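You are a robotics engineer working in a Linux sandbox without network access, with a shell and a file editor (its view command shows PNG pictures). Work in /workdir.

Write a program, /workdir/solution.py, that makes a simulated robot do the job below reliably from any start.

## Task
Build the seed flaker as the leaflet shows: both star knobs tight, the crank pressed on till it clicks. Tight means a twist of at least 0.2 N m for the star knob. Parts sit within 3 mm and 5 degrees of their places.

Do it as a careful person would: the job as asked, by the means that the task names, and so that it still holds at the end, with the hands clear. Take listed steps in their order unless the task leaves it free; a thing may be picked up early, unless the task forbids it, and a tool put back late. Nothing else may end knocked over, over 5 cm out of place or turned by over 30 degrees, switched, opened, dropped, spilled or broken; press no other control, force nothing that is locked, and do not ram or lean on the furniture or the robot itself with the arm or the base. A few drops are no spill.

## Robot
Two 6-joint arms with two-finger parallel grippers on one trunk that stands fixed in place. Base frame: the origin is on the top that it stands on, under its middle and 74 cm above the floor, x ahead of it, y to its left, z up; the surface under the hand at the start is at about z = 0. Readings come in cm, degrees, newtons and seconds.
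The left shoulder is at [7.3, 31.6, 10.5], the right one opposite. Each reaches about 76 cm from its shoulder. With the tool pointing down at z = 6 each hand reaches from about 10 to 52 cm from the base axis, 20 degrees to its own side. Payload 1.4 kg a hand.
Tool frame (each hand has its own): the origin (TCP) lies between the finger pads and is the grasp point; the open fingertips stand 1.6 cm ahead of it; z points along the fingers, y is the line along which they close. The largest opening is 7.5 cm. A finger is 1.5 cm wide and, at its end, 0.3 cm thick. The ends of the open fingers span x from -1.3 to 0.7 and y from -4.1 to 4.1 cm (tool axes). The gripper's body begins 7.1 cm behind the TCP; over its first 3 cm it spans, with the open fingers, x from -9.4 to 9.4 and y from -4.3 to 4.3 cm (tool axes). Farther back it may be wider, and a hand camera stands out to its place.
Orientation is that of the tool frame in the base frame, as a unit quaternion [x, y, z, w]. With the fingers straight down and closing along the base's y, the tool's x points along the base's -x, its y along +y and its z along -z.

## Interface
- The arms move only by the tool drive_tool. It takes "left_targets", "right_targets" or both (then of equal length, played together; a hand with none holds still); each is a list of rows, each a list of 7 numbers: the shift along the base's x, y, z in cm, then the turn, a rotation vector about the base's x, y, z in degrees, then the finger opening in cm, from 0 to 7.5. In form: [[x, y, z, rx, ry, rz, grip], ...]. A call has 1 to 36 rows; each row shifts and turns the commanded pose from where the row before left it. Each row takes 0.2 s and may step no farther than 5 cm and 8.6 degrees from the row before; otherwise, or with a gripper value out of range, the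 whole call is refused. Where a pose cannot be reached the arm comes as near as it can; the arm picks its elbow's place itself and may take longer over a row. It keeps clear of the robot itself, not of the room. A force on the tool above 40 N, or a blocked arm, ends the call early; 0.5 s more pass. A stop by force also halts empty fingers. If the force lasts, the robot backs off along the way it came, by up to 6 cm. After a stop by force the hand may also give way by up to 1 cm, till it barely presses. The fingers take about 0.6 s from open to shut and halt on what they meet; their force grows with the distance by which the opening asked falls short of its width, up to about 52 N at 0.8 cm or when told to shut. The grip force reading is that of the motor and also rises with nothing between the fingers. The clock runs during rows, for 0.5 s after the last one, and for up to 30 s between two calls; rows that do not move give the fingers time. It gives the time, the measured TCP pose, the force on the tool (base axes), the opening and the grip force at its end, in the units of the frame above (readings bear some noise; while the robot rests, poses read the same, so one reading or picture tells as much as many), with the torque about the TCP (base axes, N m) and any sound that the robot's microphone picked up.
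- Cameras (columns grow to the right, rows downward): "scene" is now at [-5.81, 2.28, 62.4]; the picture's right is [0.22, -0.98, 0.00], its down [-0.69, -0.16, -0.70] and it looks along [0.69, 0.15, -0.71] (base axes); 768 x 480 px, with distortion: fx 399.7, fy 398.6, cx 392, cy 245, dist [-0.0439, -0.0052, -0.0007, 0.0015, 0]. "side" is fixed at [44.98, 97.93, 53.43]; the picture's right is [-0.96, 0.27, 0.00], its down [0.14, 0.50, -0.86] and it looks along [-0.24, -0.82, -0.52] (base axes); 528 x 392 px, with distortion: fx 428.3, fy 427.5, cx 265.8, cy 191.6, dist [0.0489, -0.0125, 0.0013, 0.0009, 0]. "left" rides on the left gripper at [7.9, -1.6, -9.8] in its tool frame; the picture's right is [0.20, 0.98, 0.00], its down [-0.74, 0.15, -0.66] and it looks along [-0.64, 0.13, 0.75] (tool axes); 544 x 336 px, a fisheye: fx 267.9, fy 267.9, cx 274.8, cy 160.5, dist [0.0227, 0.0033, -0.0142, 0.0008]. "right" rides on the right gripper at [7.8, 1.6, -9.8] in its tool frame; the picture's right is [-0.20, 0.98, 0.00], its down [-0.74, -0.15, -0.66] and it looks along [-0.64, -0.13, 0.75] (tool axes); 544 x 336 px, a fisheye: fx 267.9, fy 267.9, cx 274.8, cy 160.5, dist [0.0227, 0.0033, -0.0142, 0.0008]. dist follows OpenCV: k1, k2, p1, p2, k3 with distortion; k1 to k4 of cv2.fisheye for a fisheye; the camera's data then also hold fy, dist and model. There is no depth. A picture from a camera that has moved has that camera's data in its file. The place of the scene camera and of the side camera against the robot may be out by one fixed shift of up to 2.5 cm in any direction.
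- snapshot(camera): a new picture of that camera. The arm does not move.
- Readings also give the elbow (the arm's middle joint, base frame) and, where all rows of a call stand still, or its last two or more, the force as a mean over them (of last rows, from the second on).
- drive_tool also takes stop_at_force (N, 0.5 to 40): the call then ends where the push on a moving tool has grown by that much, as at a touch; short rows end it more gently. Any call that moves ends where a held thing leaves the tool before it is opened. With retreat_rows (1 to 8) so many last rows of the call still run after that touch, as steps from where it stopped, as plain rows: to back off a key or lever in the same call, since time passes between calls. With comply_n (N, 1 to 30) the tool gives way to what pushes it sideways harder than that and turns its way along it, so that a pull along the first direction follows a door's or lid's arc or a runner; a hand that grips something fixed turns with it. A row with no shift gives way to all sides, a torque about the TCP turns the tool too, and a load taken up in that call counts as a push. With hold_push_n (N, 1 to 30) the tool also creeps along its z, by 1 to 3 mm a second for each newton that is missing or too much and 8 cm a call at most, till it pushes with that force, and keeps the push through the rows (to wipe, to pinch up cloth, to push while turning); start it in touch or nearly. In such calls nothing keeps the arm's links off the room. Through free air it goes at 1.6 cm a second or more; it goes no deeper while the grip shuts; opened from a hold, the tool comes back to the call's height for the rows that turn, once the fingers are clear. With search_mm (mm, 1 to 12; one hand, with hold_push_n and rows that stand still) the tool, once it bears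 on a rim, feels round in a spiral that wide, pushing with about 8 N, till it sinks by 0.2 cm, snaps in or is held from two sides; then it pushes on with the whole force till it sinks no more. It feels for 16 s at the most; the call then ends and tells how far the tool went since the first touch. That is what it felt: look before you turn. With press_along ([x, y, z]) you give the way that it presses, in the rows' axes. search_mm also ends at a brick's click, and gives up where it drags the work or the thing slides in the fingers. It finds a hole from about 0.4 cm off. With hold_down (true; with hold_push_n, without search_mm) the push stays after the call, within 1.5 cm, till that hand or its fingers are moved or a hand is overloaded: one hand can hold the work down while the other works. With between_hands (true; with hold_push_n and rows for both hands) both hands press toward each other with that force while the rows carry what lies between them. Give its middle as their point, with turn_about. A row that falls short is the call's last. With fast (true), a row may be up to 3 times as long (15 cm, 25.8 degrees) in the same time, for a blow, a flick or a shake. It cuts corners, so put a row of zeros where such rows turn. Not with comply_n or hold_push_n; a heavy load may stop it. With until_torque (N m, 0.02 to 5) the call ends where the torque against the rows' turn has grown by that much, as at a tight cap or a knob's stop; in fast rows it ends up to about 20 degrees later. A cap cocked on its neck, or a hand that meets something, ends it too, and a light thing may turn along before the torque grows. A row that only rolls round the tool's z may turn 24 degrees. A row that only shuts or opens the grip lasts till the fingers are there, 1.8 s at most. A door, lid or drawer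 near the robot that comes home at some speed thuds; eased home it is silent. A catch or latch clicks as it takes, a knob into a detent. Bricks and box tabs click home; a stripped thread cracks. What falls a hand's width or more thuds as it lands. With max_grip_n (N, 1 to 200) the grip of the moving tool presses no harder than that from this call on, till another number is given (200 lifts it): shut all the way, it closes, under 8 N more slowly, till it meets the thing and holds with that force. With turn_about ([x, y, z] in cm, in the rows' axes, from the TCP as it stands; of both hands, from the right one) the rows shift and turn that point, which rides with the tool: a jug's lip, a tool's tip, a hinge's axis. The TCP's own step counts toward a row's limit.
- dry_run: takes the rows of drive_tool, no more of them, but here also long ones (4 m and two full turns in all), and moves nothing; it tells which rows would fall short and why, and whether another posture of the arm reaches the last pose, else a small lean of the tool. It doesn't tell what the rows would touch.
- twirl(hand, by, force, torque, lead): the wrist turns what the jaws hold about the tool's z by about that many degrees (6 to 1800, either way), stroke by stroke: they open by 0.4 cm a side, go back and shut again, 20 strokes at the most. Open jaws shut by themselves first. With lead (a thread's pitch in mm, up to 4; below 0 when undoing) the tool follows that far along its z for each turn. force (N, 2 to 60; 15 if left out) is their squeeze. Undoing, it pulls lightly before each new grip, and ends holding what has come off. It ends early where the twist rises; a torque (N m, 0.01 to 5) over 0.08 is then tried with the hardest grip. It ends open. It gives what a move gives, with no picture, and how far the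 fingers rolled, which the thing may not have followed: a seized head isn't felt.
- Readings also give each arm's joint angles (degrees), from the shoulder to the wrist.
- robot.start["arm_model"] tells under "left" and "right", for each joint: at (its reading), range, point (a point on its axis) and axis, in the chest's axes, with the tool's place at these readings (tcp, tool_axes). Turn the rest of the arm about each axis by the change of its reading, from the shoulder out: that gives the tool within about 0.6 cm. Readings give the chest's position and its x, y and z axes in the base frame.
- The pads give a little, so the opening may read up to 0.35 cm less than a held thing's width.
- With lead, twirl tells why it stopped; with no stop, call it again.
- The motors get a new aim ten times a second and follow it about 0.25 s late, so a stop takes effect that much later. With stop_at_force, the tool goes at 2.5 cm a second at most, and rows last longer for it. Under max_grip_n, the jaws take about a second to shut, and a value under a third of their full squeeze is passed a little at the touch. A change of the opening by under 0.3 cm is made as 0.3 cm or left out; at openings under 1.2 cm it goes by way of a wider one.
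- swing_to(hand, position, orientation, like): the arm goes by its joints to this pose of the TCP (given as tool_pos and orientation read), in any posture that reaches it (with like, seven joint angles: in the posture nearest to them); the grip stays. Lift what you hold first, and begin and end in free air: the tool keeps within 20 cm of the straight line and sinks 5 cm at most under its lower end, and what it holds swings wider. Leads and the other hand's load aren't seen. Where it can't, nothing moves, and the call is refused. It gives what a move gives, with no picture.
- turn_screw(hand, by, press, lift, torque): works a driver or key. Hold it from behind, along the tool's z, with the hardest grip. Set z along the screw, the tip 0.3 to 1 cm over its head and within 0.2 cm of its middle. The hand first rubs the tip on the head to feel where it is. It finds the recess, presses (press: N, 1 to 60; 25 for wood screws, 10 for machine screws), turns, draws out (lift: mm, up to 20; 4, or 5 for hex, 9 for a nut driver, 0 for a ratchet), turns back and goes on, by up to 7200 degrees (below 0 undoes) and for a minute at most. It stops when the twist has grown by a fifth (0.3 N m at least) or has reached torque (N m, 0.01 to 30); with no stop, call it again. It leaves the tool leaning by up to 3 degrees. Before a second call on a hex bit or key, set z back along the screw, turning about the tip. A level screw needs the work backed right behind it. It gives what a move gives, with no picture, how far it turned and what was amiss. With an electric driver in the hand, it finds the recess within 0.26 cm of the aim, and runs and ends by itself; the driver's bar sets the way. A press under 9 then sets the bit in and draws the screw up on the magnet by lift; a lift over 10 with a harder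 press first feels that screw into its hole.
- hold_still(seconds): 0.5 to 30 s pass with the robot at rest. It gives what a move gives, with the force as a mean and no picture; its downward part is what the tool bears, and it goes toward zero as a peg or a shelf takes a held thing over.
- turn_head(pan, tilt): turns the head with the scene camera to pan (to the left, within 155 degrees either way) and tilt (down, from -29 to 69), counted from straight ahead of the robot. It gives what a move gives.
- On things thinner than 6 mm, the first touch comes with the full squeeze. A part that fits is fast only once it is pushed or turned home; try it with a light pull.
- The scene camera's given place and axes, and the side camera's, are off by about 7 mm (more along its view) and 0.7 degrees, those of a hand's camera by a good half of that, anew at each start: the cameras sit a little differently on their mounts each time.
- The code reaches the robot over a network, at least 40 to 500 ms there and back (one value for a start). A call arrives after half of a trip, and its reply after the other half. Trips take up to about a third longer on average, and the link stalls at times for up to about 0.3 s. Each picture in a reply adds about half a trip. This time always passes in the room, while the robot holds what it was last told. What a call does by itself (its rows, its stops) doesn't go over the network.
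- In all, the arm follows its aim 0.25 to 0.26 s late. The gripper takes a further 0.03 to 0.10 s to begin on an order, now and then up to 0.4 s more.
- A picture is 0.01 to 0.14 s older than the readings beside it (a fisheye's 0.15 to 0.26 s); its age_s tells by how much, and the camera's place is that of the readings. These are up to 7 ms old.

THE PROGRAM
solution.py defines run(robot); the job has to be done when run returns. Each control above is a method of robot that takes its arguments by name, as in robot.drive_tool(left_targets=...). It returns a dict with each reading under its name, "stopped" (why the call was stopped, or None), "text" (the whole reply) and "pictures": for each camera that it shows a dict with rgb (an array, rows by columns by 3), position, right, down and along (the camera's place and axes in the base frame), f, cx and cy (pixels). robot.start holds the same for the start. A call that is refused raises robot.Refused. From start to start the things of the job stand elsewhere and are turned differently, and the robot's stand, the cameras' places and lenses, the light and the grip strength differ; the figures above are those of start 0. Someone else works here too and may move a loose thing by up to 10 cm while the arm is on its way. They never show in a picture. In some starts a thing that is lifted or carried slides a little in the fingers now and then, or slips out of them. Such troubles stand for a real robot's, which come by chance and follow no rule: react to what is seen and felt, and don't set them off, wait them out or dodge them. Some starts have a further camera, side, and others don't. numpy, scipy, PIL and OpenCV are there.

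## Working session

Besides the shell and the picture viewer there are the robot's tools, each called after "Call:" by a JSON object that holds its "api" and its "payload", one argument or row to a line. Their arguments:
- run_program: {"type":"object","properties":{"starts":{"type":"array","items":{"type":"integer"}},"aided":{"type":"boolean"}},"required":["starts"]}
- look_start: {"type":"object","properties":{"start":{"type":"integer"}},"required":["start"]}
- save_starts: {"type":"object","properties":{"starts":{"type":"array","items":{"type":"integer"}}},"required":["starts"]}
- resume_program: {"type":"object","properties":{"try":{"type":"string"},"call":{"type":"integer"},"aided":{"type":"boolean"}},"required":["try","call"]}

Start 0 reads:
time: 0.0
left_tool_pos: [19.59, 52.44, 12.27]
left_orientation: [0.001, 1.0, 0.0, -0.002]
left_wrist_force: [0.0, 0.1, 0.1]
left_wrist_torque: [0.0, 0.0, -0.01]
left_grip_width: 7.5
left_grip_force: 0.1
left_joint angles: [-51.1, 3.5, 0.0, 101.6, 75.0, 90.2, -51.2]
left_elbow: [8.32, 32.8, 36.89]
right_tool_pos: [39.71, -29.58, 12.42]
right_orientation: [0.001, 1.0, 0.004, -0.008]
right_wrist_force: [0.5, 0.3, -0.1]
right_wrist_torque: [0.03, 0.03, 0.01]
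right_grip_width: 7.5
right_grip_force: 0.0
right_joint angles: [0.4, 25.5, 0.0, 73.6, 81.8, 89.5, 0.5]
right_elbow: [19.41, -29.89, 34.29]
chest position: [-0.01, 0.01, 10.51]
chest axes: [[1.0, 0.0, 0.0], [0.0, 1.0, 0.0], [0.0, 0.0, 1.0]]
head pan, tilt: [12.6, 45.3]
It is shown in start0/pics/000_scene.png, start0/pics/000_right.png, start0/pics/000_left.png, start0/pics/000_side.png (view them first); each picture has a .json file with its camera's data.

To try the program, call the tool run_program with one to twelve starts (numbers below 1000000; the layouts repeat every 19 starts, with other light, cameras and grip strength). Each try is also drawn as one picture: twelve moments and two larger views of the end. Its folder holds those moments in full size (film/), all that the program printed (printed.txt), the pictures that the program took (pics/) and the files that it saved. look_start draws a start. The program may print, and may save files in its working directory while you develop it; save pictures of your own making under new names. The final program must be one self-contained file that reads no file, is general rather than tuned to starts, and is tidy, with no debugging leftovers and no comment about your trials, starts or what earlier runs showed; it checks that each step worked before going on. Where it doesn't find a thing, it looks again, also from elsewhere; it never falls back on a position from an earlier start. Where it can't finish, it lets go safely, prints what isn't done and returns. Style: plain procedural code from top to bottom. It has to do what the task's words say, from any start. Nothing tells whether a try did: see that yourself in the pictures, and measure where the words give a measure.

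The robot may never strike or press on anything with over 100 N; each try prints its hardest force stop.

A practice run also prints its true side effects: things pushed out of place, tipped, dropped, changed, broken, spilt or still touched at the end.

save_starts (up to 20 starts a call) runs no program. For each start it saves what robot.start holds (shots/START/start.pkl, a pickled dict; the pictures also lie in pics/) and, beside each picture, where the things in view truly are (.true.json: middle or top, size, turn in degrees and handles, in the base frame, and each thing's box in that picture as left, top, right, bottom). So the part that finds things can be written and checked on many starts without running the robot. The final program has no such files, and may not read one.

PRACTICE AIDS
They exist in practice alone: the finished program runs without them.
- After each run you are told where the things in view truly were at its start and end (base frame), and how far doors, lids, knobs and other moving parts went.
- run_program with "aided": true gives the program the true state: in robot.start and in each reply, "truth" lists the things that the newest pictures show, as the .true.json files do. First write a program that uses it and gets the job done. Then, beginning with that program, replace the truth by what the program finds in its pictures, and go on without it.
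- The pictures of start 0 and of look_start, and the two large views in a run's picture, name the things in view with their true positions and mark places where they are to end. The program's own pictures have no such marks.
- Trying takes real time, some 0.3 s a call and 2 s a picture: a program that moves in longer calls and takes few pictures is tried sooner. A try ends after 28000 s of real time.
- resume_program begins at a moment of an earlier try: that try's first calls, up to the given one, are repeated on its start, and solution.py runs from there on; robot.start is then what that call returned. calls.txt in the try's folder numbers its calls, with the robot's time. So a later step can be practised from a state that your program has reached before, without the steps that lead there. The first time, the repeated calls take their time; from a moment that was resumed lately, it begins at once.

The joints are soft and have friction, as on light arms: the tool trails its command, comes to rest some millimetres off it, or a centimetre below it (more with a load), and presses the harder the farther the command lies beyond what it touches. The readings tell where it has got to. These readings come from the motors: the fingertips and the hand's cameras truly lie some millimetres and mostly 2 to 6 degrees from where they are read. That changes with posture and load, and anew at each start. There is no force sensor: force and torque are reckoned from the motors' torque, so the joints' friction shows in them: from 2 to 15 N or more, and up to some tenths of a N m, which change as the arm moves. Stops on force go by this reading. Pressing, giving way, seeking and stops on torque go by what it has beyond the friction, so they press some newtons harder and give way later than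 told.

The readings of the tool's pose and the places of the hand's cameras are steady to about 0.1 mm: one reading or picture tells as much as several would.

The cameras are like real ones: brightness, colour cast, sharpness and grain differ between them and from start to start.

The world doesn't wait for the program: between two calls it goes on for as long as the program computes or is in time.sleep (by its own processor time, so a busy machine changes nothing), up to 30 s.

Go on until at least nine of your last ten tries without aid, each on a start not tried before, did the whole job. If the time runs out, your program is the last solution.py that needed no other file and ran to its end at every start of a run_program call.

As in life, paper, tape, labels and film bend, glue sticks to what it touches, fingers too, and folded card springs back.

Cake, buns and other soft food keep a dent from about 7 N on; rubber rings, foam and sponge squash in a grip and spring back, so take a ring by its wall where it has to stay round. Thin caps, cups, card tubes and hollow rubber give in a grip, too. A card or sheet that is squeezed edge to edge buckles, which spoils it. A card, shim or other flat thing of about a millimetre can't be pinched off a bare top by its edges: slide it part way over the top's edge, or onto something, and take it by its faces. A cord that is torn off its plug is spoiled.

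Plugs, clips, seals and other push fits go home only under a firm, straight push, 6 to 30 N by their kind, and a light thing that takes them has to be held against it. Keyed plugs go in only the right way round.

```bash
cd /workdir; ls -laR . | head -50; for f in start0/pics/*.json; do echo $f; cat $f; echo; done; nproc; free -g; python3 -V; pip list 2>/dev/null
```

```text
.:
total 16
drwxr-xr-x  4 agent agent 4096 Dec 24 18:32 .
drwxr-xr-x 22 root  root  4096 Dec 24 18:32 ..
drwxr-xr-x  2 agent agent 4096 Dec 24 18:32 pics
drwxr-xr-x  3 agent agent 4096 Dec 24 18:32 start0

./pics:
total 8
drwxr-xr-x 2 agent agent 4096 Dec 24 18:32 .
drwxr-xr-x 4 agent agent 4096 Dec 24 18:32 ..

./start0:
total 12
drwxr-xr-x 3 agent agent 4096 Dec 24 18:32 .
drwxr-xr-x 4 agent agent 4096 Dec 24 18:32 ..
drwxr-xr-x 2 agent agent 4096 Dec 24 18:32 pics

./start0/pics:
total 1440
drwxr-xr-x 2 agent agent   4096 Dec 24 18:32 .
drwxr-xr-x 3 agent agent   4096 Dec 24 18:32 ..
-rw-r--r-- 1 agent agent    271 Jan  1  1970 000_left.json
-rw-r--r-- 1 agent agent 281788 Jan  1  1970 000_left.png
-rw-r--r-- 1 agent agent    273 Jan  1  1970 000_right.json
-rw-r--r-- 1 agent agent 248460 Jan  1  1970 000_right.png
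-rw-r--r-- 1 agent agent    273 Jan  1  1970 000_scene.json
-rw-r--r-- 1 agent agent 579695 Jan  1  1970 000_scene.png
-rw-r--r-- 1 agent agent    273 Jan  1  1970 000_side.json
-rw-r--r-- 1 agent agent 334313 Jan  1  1970 000_side.png
start0/pics/000_left.json
{"position": [11.78, 50.84, 22.08], "right": [-0.2029, 0.9792, 0.0026], "down": [0.7416, 0.1519, 0.6535], "along": [0.6395, 0.1345, -0.7569], "f": 267.9, "cx": 274.8, "cy": 160.5, "fy": 267.9, "dist": [0.0227, 0.0033, -0.0142, 0.0008], "model": "fisheye", "age_s": 0.171}
start0/pics/000_right.json
{"position": [32.06, -28.03, 22.25], "right": [0.2034, 0.9791, 0.0057], "down": [0.7497, -0.1594, 0.6423], "along": [0.6298, -0.1263, -0.7664], "f": 267.9, "cx": 274.8, "cy": 160.5, "fy": 267.9, "dist": [0.0227, 0.0033, -0.0142, 0.0008], "model": "fisheye", "age_s": 0.189}
start0/pics/000_scene.json
{"position": [-5.81, 2.28, 62.4], "right": [0.2188, -0.9758, 0.0], "down": [-0.6937, -0.1556, -0.7033], "along": [0.6863, 0.1539, -0.7109], "f": 399.7, "cx": 392.0, "cy": 245.0, "fy": 398.6, "dist": [-0.0439, -0.0052, -0.0007, 0.0015, 0], "model": "radial", "age_s": 0.014}
start0/pics/000_side.json
{"position": [44.98, 97.93, 53.43], "right": [-0.9617, 0.2743, 0.0], "down": [0.1413, 0.4953, -0.8571], "along": [-0.2351, -0.8243, -0.5151], "f": 428.3, "cx": 265.8, "cy": 191.6, "fy": 427.5, "dist": [0.0489, -0.0125, 0.0013, 0.0009, 0], "model": "radial", "age_s": 0.043}
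2
               total        used        free      shared  buff/cache   available
Mem:               3           0           3           0           0           3
Swap:              0           0           0
Python 3.13.15
```

View /workdir/start0/pics/000_scene.png

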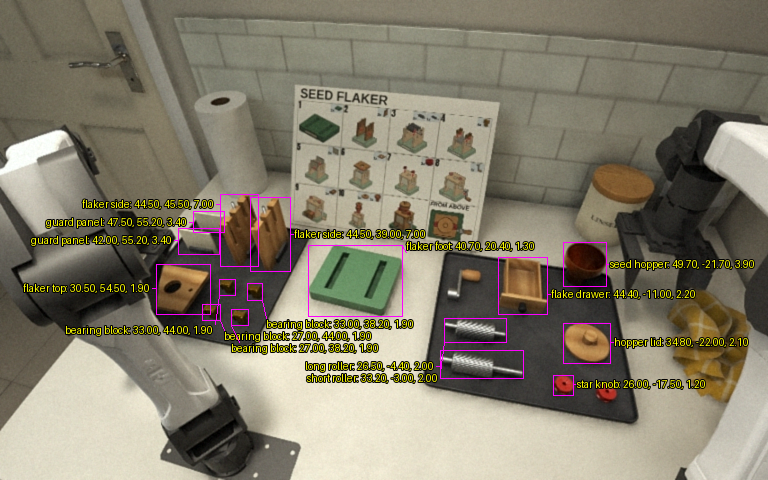

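View /workdir/start0/pics/000_right.png

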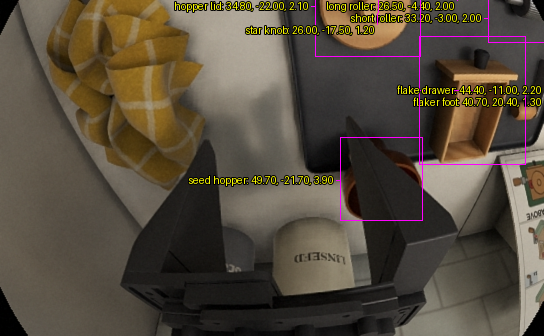

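View /workdir/start0/pics/000_left.png

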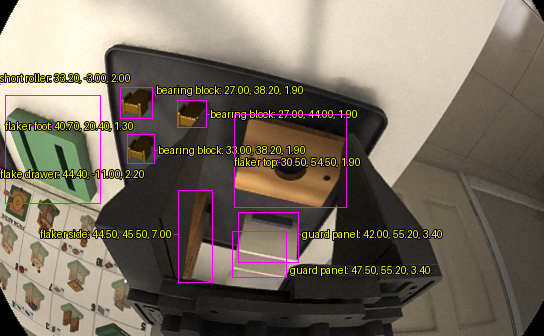

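View /workdir/start0/pics/000_side.png

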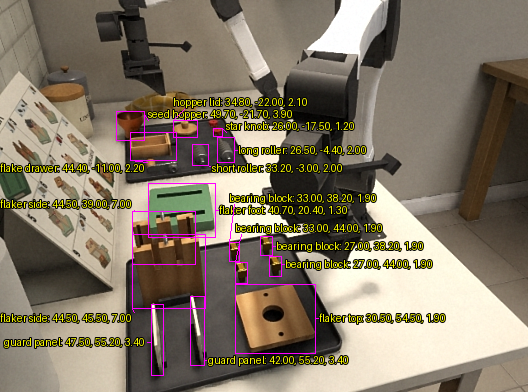

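Call:
{"api": "save_starts", "payload": {
  "starts": [0,1,2,3,4,5,6,7,8,9,10,11,12,13,14,15,16,17,18]
}}

```text
shots/0: start.pkl, pics/000_scene.true.json, pics/000_right.true.json, pics/000_left.true.json, pics/000_side.true.json
shots/1: start.pkl, pics/000_scene.true.json, pics/000_right.true.json, pics/000_left.true.json, pics/000_side.true.json
shots/2: start.pkl, pics/000_scene.true.json, pics/000_right.true.json, pics/000_left.true.json, pics/000_side.true.json
shots/3: start.pkl, pics/000_scene.true.json, pics/000_right.true.json, pics/000_left.true.json, pics/000_side.true.json
shots/4: start.pkl, pics/000_scene.true.json, pics/000_right.true.json, pics/000_left.true.json, pics/000_side.true.json
shots/5: start.pkl, pics/000_scene.true.json, pics/000_right.true.json, pics/000_left.true.json, pics/000_side.true.json
shots/6: start.pkl, pics/000_scene.true.json, pics/000_right.true.json, pics/000_left.true.json, pics/000_side.true.json
shots/7: start.pkl, pics/000_scene.true.json, pics/000_right.true.json, pics/000_left.true.json, pics/000_side.true.json
shots/8: start.pkl, pics/000_scene.true.json, pics/000_right.true.json, pics/000_left.true.json, pics/000_side.true.json
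shots/9: start.pkl, pics/000_scene.true.json, pics/000_right.true.json, pics/000_left.true.json, pics/000_side.true.json
shots/10: start.pkl, pics/000_scene.true.json, pics/000_right.true.json, pics/000_left.true.json, pics/000_side.true.json
shots/11: start.pkl, pics/000_scene.true.json, pics/000_right.true.json, pics/000_left.true.json, pics/000_side.true.json
shots/12: start.pkl, pics/000_scene.true.json, pics/000_right.true.json, pics/000_left.true.json, pics/000_side.true.json
shots/13: start.pkl, pics/000_scene.true.json, pics/000_right.true.json, pics/000_left.true.json, pics/000_side.true.json
shots/14: start.pkl, pics/000_scene.true.json, pics/000_right.true.json, pics/000_left.true.json, pics/000_side.true.json
shots/15: start.pkl, pics/000_scene.true.json, pics/000_right.true.json, pics/000_left.true.json, pics/000_side.true.json
shots/16: start.pkl, pics/000_scene.true.json, pics/000_right.true.json, pics/000_left.true.json, pics/000_side.true.json
shots/17: start.pkl, pics/000_scene.true.json, pics/000_right.true.json, pics/000_left.true.json, pics/000_side.true.json
shots/18: start.pkl, pics/000_scene.true.json, pics/000_right.true.json, pics/000_left.true.json, pics/000_side.true.json
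```

```bash
cd /workdir; python3 -c "
import numpy, scipy, PIL, cv2
print(numpy.__version__, scipy.__version__, PIL.__version__, cv2.__version__)
try:
    import matplotlib; print('mpl', matplotlib.__version__)
except Exception as e: print(e)
"; ls -R shots | head -40; which gcc g++ cc clang
```

```text
2.3.5 1.16.1 12.3.0 4.12.0
No module named 'matplotlib'
shots:
0
1
10
11
12
13
14
15
16
17
18
2
3
4
5
6
7
8
9

shots/0:
pics
start.pkl

shots/0/pics:
000_left.json
000_left.png
000_left.true.json
000_right.json
000_right.png
000_right.true.json
000_scene.json
000_scene.png
000_scene.true.json
000_side.json
000_side.png
000_side.true.json

shots/1:which: no gcc in (/usr/local/sbin:/usr/local/bin:/usr/sbin:/usr/bin:/sbin:/bin)
which: no g++ in (/usr/local/sbin:/usr/local/bin:/usr/sbin:/usr/bin:/sbin:/bin)
which: no cc in (/usr/local/sbin:/usr/local/bin:/usr/sbin:/usr/bin:/sbin:/bin)
which: no clang in (/usr/local/sbin:/usr/local/bin:/usr/sbin:/usr/bin:/sbin:/bin)
```

```bash
cd /workdir; for c in scene left right side; do cat shots/0/pics/000_$c.true.json; echo; done; python3 -c "
import pickle
d=pickle.load(open('shots/0/start.pkl','rb'))
for k,v in d.items():
    if k=='pictures':
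        for c,p in v.items(): print(c,{a:b for a,b in p.items() if a!='rgb'})
    else: print(k,':',v)
"
```

```text
{"time_s": 0.0, "things": [{"name": "flaker foot", "centre": [40.7, 20.4, 1.3], "size": [15.0, 13.0, 2.6], "yaw": 85.0, "tilt": 0, "foot_top_z": [0.0, 2.6], "box": [308, 245, 402, 316]}, {"name": "flaker side", "centre": [44.5, 45.5, 7.0], "size": [1.4, 9.6, 13.2], "yaw": -90.0, "tilt": 0, "foot_top_z": [0.4, 13.6], "box": [220, 194, 258, 266]}, {"name": "guard panel", "centre": [42.0, 55.2, 3.4], "size": [7.4, 0.4, 6.0], "yaw": -90.0, "tilt": 0, "foot_top_z": [0.4, 6.4], "box": [178, 228, 219, 254]}, {"name": "bearing block", "centre": [33.0, 44.0, 1.9], "size": [2.1, 1.6, 3.0], "yaw": -90.0, "tilt": 0, "foot_top_z": [0.4, 3.4], "box": [219, 279, 235, 295]}, {"name": "bearing block", "centre": [27.0, 44.0, 1.9], "size": [2.1, 1.6, 3.0], "yaw": -90.0, "tilt": 0, "foot_top_z": [0.4, 3.4], "box": [202, 304, 220, 320]}, {"name": "flaker side", "centre": [44.5, 39.0, 7.0], "size": [1.4, 9.6, 13.2], "yaw": 90.0, "tilt": 0, "foot_top_z": [0.4, 13.6], "box": [250, 197, 290, 271]}, {"name": "guard panel", "centre": [47.5, 55.2, 3.4], "size": [7.4, 0.4, 6.0], "yaw": -90.0, "tilt": 0, "foot_top_z": [0.4, 6.4], "box": [193, 211, 224, 232]}, {"name": "bearing block", "centre": [33.0, 38.2, 1.9], "size": [2.1, 1.6, 3.0], "yaw": -90.0, "tilt": 0, "foot_top_z": [0.4, 3.4], "box": [247, 283, 262, 300]}, {"name": "bearing block", "centre": [27.0, 38.2, 1.9], "size": [2.1, 1.6, 3.0], "yaw": -90.0, "tilt": 0, "foot_top_z": [0.4, 3.4], "box": [231, 309, 248, 325]}, {"name": "long roller", "centre": [26.5, -4.4, 2.0], "size": [3.2, 3.2, 13.2], "yaw": 0.0, "tilt": 90, "foot_top_z": [0.1, 3.8], "box": [440, 350, 523, 378]}, {"name": "short roller", "centre": [33.2, -3.0, 2.0],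 "size": [3.2, 3.2, 10.4], "yaw": 0.0, "tilt": 90, "foot_top_z": [0.1, 3.8], "box": [444, 318, 506, 342]}, {"name": "flaker top", "centre": [30.5, 54.5, 1.9], "size": [10.4, 9.6, 1.0], "yaw": -90.0, "tilt": 0, "foot_top_z": [1.4, 2.4], "box": [156, 264, 210, 314]}, {"name": "seed hopper", "centre": [49.7, -21.7, 3.9], "size": [7.3, 6.9, 7.0], "yaw": -171.0, "tilt": 2, "foot_top_z": [0.3, 7.6], "box": [563, 242, 606, 286]}, {"name": "hopper lid", "centre": [34.8, -22.0, 2.1], "size": [7.4, 7.4, 3.4], "yaw": -90.0, "tilt": 0, "foot_top_z": [0.4, 3.8], "box": [563, 323, 610, 363]}, {"name": "flake drawer", "centre": [44.4, -11.0, 2.2], "size": [8.0, 11.8, 3.6], "yaw": -90.0, "tilt": 0, "foot_top_z": [0.4, 4.0], "box": [498, 257, 547, 314]}, {"name": "star knob", "centre": [26.0, -17.5, 1.2], "size": [2.7, 2.6, 1.6], "yaw": -90.0, "tilt": 0, "foot_top_z": [0.4, 2.0], "box": [553, 375, 573, 395]}]}
{"time_s": 0.0, "things": [{"name": "flaker foot", "centre": [40.7, 20.4, 1.3], "size": [15.0, 13.0, 2.6], "yaw": 85.0, "tilt": 0, "foot_top_z": [0.0, 2.6], "box": [5, 95, 100, 203]}, {"name": "flaker side", "centre": [44.5, 45.5, 7.0], "size": [1.4, 9.6, 13.2], "yaw": -90.0, "tilt": 0, "foot_top_z": [0.4, 13.6], "box": [178, 190, 212, 282]}, {"name": "guard panel", "centre": [42.0, 55.2, 3.4], "size": [7.4, 0.4, 6.0], "yaw": -90.0, "tilt": 0, "foot_top_z": [0.4, 6.4], "box": [238, 212, 298, 262]}, {"name": "bearing block", "centre": [33.0, 44.0, 1.9], "size": [2.1, 1.6, 3.0], "yaw": -90.0, "tilt": 0, "foot_top_z": [0.4, 3.4]}, {"name": "bearing block", "centre": [27.0, 44.0, 1.9], "size": [2.1, 1.6, 3.0], "yaw": -90.0, "tilt": 0, "foot_top_z": [0.4, 3.4], "box": [177, 100, 206, 127]}, {"name": "flaker side", "centre": [44.5, 39.0, 7.0], "size": [1.4, 9.6, 13.2], "yaw": 90.0, "tilt":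 0, "foot_top_z": [0.4, 13.6]}, {"name": "guard panel", "centre": [47.5, 55.2, 3.4], "size": [7.4, 0.4, 6.0], "yaw": -90.0, "tilt": 0, "foot_top_z": [0.4, 6.4], "box": [232, 231, 286, 277]}, {"name": "bearing block", "centre": [33.0, 38.2, 1.9], "size": [2.1, 1.6, 3.0], "yaw": -90.0, "tilt": 0, "foot_top_z": [0.4, 3.4], "box": [127, 134, 154, 163]}, {"name": "bearing block", "centre": [27.0, 38.2, 1.9], "size": [2.1, 1.6, 3.0], "yaw": -90.0, "tilt": 0, "foot_top_z": [0.4, 3.4], "box": [120, 87, 152, 118]}, {"name": "long roller", "centre": [26.5, -4.4, 2.0], "size": [3.2, 3.2, 13.2], "yaw": 0.0, "tilt": 90, "foot_top_z": [0.1, 3.8]}, {"name": "short roller", "centre": [33.2, -3.0, 2.0], "size": [3.2, 3.2, 10.4], "yaw": 0.0, "tilt": 90, "foot_top_z": [0.1, 3.8], "box": [-28, 89, -21, 108]}, {"name": "flaker top", "centre": [30.5, 54.5, 1.9], "size": [10.4, 9.6, 1.0], "yaw": -90.0, "tilt": 0, "foot_top_z": [1.4, 2.4], "box": [234, 114, 346, 207]}, {"name": "seed hopper", "centre": [49.7, -21.7, 3.9], "size": [7.3, 6.9, 7.0], "yaw": -171.0, "tilt": 2, "foot_top_z": [0.3, 7.6]}, {"name": "hopper lid", "centre": [34.8, -22.0, 2.1], "size": [7.4, 7.4, 3.4], "yaw": -90.0, "tilt": 0, "foot_top_z": [0.4, 3.8]}, {"name": "flake drawer", "centre": [44.4, -11.0, 2.2], "size": [8.0, 11.8, 3.6], "yaw": -90.0, "tilt": 0, "foot_top_z": [0.4, 4.0], "box": [-31, 113, -11, 165]}, {"name": "star knob", "centre": [26.0, -17.5, 1.2], "size": [2.7, 2.6, 1.6], "yaw": -90.0, "tilt": 0, "foot_top_z": [0.4, 2.0]}]}
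{"time_s": 0.0, "things": [{"name": "flaker foot", "centre": [40.7, 20.4, 1.3], "size": [15.0, 13.0, 2.6], "yaw": 85.0, "tilt": 0, "foot_top_z": [0.0, 2.6], "box": [568, 89, 578, 115]}, {"name": "flaker side", "centre": [44.5, 45.5, 7.0], "size": [1.4, 9.6, 13.2], "yaw": -90.0, "tilt": 0, "foot_top_z": [0.4, 13.6]}, {"name": "guard panel", "centre": [42.0, 55.2, 3.4], "size": [7.4, 0.4, 6.0], "yaw": -90.0, "tilt": 0, "foot_top_z": [0.4, 6.4]}, {"name": "bearing block", "centre": [33.0, 44.0, 1.9], "size": [2.1, 1.6, 3.0], "yaw": -90.0, "tilt": 0, "foot_top_z": [0.4, 3.4]}, {"name": "bearing block", "centre": [27.0, 44.0, 1.9], "size": [2.1, 1.6, 3.0], "yaw": -90.0, "tilt": 0, "foot_top_z": [0.4, 3.4]}, {"name": "flaker side", "centre": [44.5, 39.0, 7.0], "size": [1.4, 9.6, 13.2], "yaw": 90.0, "tilt": 0, "foot_top_z": [0.4, 13.6]}, {"name": "guard panel", "centre": [47.5, 55.2, 3.4], "size": [7.4, 0.4, 6.0], "yaw": -90.0, "tilt": 0, "foot_top_z": [0.4, 6.4]}, {"name": "bearing block", "centre": [33.0, 38.2, 1.9], "size": [2.1, 1.6, 3.0], "yaw": -90.0, "tilt": 0, "foot_top_z": [0.4, 3.4]}, {"name": "bearing block", "centre": [27.0, 38.2, 1.9], "size": [2.1, 1.6, 3.0], "yaw": -90.0, "tilt": 0, "foot_top_z": [0.4, 3.4]}, {"name": "long roller", "centre": [26.5, -4.4, 2.0], "size": [3.2, 3.2, 13.2], "yaw": 0.0, "tilt": 90, "foot_top_z": [0.1, 3.8], "box": [461, -104, 532, -39]}, {"name": "short roller", "centre": [33.2, -3.0, 2.0], "size": [3.2, 3.2, 10.4], "yaw": 0.0, "tilt": 90, "foot_top_z": [0.1, 3.8], "box": [488, -41, 565, 42]}, {"name": "flaker top", "centre": [30.5, 54.5, 1.9], "size": [10.4, 9.6, 1.0], "yaw": -90.0, "tilt": 0, "foot_top_z": [1.4, 2.4]}, {"name": "seed hopper", "centre": [49.7, -21.7, 3.9], "size": [7.3, 6.9, 7.0], "yaw": -171.0, "tilt": 2, "foot_top_z":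 [0.3, 7.6], "box": [340, 137, 422, 220]}, {"name": "hopper lid", "centre": [34.8, -22.0, 2.1], "size": [7.4, 7.4, 3.4], "yaw": -90.0, "tilt": 0, "foot_top_z": [0.4, 3.8], "box": [315, -47, 420, 56]}, {"name": "flake drawer", "centre": [44.4, -11.0, 2.2], "size": [8.0, 11.8, 3.6], "yaw": -90.0, "tilt": 0, "foot_top_z": [0.4, 4.0], "box": [419, 36, 525, 164]}, {"name": "star knob", "centre": [26.0, -17.5, 1.2], "size": [2.7, 2.6, 1.6], "yaw": -90.0, "tilt": 0, "foot_top_z": [0.4, 2.0], "box": [381, -123, 444, -72]}]}
{"time_s": 0.0, "things": [{"name": "flaker foot", "centre": [40.7, 20.4, 1.3], "size": [15.0, 13.0, 2.6], "yaw": 85.0, "tilt": 0, "foot_top_z": [0.0, 2.6], "box": [148, 183, 215, 237]}, {"name": "flaker side", "centre": [44.5, 45.5, 7.0], "size": [1.4, 9.6, 13.2], "yaw": -90.0, "tilt": 0, "foot_top_z": [0.4, 13.6], "box": [132, 234, 205, 308]}, {"name": "guard panel", "centre": [42.0, 55.2, 3.4], "size": [7.4, 0.4, 6.0], "yaw": -90.0, "tilt": 0, "foot_top_z": [0.4, 6.4], "box": [190, 296, 204, 365]}, {"name": "bearing block", "centre": [33.0, 44.0, 1.9], "size": [2.1, 1.6, 3.0], "yaw": -90.0, "tilt": 0, "foot_top_z": [0.4, 3.4], "box": [235, 262, 247, 283]}, {"name": "bearing block", "centre": [27.0, 44.0, 1.9], "size": [2.1, 1.6, 3.0], "yaw": -90.0, "tilt": 0, "foot_top_z": [0.4, 3.4], "box": [269, 256, 281, 276]}, {"name": "flaker side", "centre": [44.5, 39.0, 7.0], "size": [1.4, 9.6, 13.2], "yaw": 90.0, "tilt": 0, "foot_top_z": [0.4, 13.6], "box": [132, 211, 195, 264]}, {"name": "guard panel", "centre": [47.5, 55.2, 3.4], "size": [7.4, 0.4, 6.0], "yaw": -90.0, "tilt": 0, "foot_top_z": [0.4, 6.4], "box": [151, 304, 163, 375]}, {"name": "bearing block", "centre": [33.0, 38.2, 1.9], "size": [2.1, 1.6, 3.0], "yaw": -90.0, "tilt": 0, "foot_top_z": [0.4, 3.4],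 "box": [229, 242, 239, 261]}, {"name": "bearing block", "centre": [27.0, 38.2, 1.9], "size": [2.1, 1.6, 3.0], "yaw": -90.0, "tilt": 0, "foot_top_z": [0.4, 3.4], "box": [260, 236, 272, 255]}, {"name": "long roller", "centre": [26.5, -4.4, 2.0], "size": [3.2, 3.2, 13.2], "yaw": 0.0, "tilt": 90, "foot_top_z": [0.1, 3.8], "box": [217, 137, 234, 162]}, {"name": "short roller", "centre": [33.2, -3.0, 2.0], "size": [3.2, 3.2, 10.4], "yaw": 0.0, "tilt": 90, "foot_top_z": [0.1, 3.8], "box": [192, 144, 208, 165]}, {"name": "flaker top", "centre": [30.5, 54.5, 1.9], "size": [10.4, 9.6, 1.0], "yaw": -90.0, "tilt": 0, "foot_top_z": [1.4, 2.4], "box": [235, 284, 315, 353]}, {"name": "seed hopper", "centre": [49.7, -21.7, 3.9], "size": [7.3, 6.9, 7.0], "yaw": -171.0, "tilt": 2, "foot_top_z": [0.3, 7.6], "box": [116, 111, 144, 140]}, {"name": "hopper lid", "centre": [34.8, -22.0, 2.1], "size": [7.4, 7.4, 3.4], "yaw": -90.0, "tilt": 0, "foot_top_z": [0.4, 3.8], "box": [173, 120, 197, 137]}, {"name": "flake drawer", "centre": [44.4, -11.0, 2.2], "size": [8.0, 11.8, 3.6], "yaw": -90.0, "tilt": 0, "foot_top_z": [0.4, 4.0], "box": [130, 132, 176, 160]}, {"name": "star knob", "centre": [26.0, -17.5, 1.2], "size": [2.7, 2.6, 1.6], "yaw": -90.0, "tilt": 0, "foot_top_z": [0.4, 2.0], "box": [213, 128, 222, 136]}]}
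stopped : None
text : time: 0.0
left_tool_pos: [19.59, 52.44, 12.27]
left_orientation: [0.001, 1.0, 0.0, -0.002]
left_wrist_force: [0.0, 0.1, 0.1]
left_wrist_torque: [0.0, 0.0, -0.01]
left_grip_width: 7.5
left_grip_force: 0.1
left_joint angles: [-51.1, 3.5, 0.0, 101.6, 75.0, 90.2, -51.2]
left_elbow: [8.32, 32.8, 36.89]
right_tool_pos: [39.71, -29.58, 12.42]
right_orientation: [0.001, 1.0, 0.004, -0.008]
right_wrist_force: [0.5, 0.3, -0.1]
right_wrist_torque: [0.03, 0.03, 0.01]
right_grip_width: 7.5
right_grip_force: 0.0
right_joint angles: [0.4, 25.5, 0.0, 73.6, 81.8, 89.5, 0.5]
right_elbow: [19.41, -29.89, 34.29]
chest position: [-0.01, 0.01, 10.51]
chest axes: [[1.0, 0.0, 0.0], [0.0, 1.0, 0.0], [0.0, 0.0, 1.0]]
head pan, tilt: [12.6, 45.3]
time : 0.0
left_tool_pos : [19.59, 52.44, 12.27]
left_orientation : [0.001, 1.0, 0.0, -0.002]
left_wrist_force : [0.0, 0.1, 0.1]
left_wrist_torque : [0.0, 0.0, -0.01]
left_grip_width : 7.5
left_grip_force : 0.1
left_joint angles : [-51.1, 3.5, 0.0, 101.6, 75.0, 90.2, -51.2]
left_elbow : [8.32, 32.8, 36.89]
right_tool_pos : [39.71, -29.58, 12.42]
right_orientation : [0.001, 1.0, 0.004, -0.008]
right_wrist_force : [0.5, 0.3, -0.1]
right_wrist_torque : [0.03, 0.03, 0.01]
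right_grip_width : 7.5
right_grip_force : 0.0
right_joint angles : [0.4, 25.5, 0.0, 73.6, 81.8, 89.5, 0.5]
right_elbow : [19.41, -29.89, 34.29]
chest position : [-0.01, 0.01, 10.51]
chest axes : [[1.0, 0.0, 0.0], [0.0, 1.0, 0.0], [0.0, 0.0, 1.0]]
head pan, tilt : [12.6, 45.3]
scene {'position': array([-5.81,  2.28, 62.4 ]), 'right': array([ 0.2188, -0.9758,  0.    ]), 'down': array([-0.6937, -0.1556, -0.7033]), 'along': array([ 0.6863,  0.1539, -0.7109]), 'f': 399.7, 'cx': 392.0, 'cy': 245.0, 'fy': 398.6, 'dist': array([-0.0439, -0.0052, -0.0007,  0.0015,  0.    ]), 'model': 'radial', 'age_s': 0.014}
right {'position': array([ 32.06, -28.03,  22.25]), 'right': array([0.2034, 0.9791, 0.0057]), 'down': array([ 0.7497, -0.1594,  0.6423]), 'along': array([ 0.6298, -0.1263, -0.7664]), 'f': 267.9, 'cx': 274.8, 'cy': 160.5, 'fy': 267.9, 'dist': array([ 0.0227,  0.0033, -0.0142,  0.0008]), 'model': 'fisheye', 'age_s': 0.189}
left {'position': array([11.78, 50.84, 22.08]), 'right': array([-0.2029,  0.9792,  0.0026]), 'down': array([0.7416, 0.1519, 0.6535]), 'along': array([ 0.6395,  0.1345, -0.7569]), 'f': 267.9, 'cx': 274.8, 'cy': 160.5, 'fy': 267.9, 'dist': array([ 0.0227,  0.0033, -0.0142,  0.0008]), 'model': 'fisheye', 'age_s': 0.171}
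side {'position': array([44.98, 97.93, 53.43]), 'right': array([-0.9617,  0.2743,  0.    ]), 'down': array([ 0.1413,  0.4953, -0.8571]), 'along': array([-0.2351, -0.8243, -0.5151]), 'f': 428.3, 'cx': 265.8, 'cy': 191.6, 'fy': 427.5, 'dist': array([ 0.0489, -0.0125,  0.0013,  0.0009,  0.    ]), 'model': 'radial', 'age_s': 0.043}
arm_model : {'left': {'at': [-51.15, 3.46, 0.0, 101.61, 75.04, 90.2, -51.23], 'range': [[-148.0, 173.0], [-88.0, 118.0], [0.0, 0.0], [2.0, 175.0], [-88.0, 88.0], [2.0, 178.0], [-118.0, 118.0]], 'point': [[6.0, 30.0, -4.09], [7.26, 31.56, 0.0], [7.26, 31.56, 0.0], [8.26, 32.8, 26.36], [24.08, 52.43, 25.78], [26.54, 55.5, 18.37], [24.05, 52.43, 14.85]], 'axis': [[0.0, 0.0, -1.0], [-0.7787, 0.6273, 0.0], [0.0, 0.0, 0.0], [-0.7787, 0.6273, 0.0], [-0.7787, 0.6273, 0.0], [0.6273, 0.7787, -0.0018], [0.0039, -0.0007, 1.0]], 'slides': [False, False, False, False, False, False, False], 'tcp': [19.6, 52.44, 1.77], 'tool_axes': [[-1.0, 0.0015, 0.0039], [0.0015, 1.0, 0.0007], [-0.0039, 0.0007, -1.0]]}, 'right': {'at': [0.42, 25.48, 0.0, 73.64, 81.82, 89.53, 0.52], 'range': [[-148.0, 173.0], [-88.0, 118.0], [0.0, 0.0], [2.0, 175.0], [-88.0, 88.0], [2.0, 178.0], [-118.0, 118.0]], 'point': [[6.0, -30.0, -4.09], [8.0, -29.98, 0.0], [8.0, -29.98, 0.0], [19.36, -29.9, 23.84], [44.5, -29.72, 25.88], [48.33, -29.69, 18.41], [44.32, -29.69, 14.95]], 'axis': [[0.0, 0.0, 1.0], [-0.0073, 1.0, 0.0], [0.0, 0.0, 0.0], [-0.0073, 1.0, 0.0], [-0.0073, 1.0, 0.0], [-0.9998, -0.0073, 0.0164], [-0.0165, 0.0081, -0.9998]], 'slides': [False, False, False, False, False, False, False], 'tcp': [39.7, -29.58, 1.92], 'tool_axes': [[-0.9999, 0.0018, 0.0165], [0.0019, 1.0, 0.008], [-0.0165, 0.0081, -0.9998]]}}
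```

```bash
cd /workdir; mkdir -p v; python3 -c "
from PIL import Image
import os
for g,ss in enumerate([range(0,6),range(6,12),range(12,19)]):
    ss=list(ss)
    W=Image.new('RGB',(768*2,480*((len(ss)+1)//2)))
    for i,s in enumerate(ss):
        W.paste(Image.open(f'shots/{s}/pics/000_scene.png').convert('RGB'),(768*(i%2),480*(i//2)))
    W.save(f'v/all{g}.png')
"
```

```text
(no output)
```

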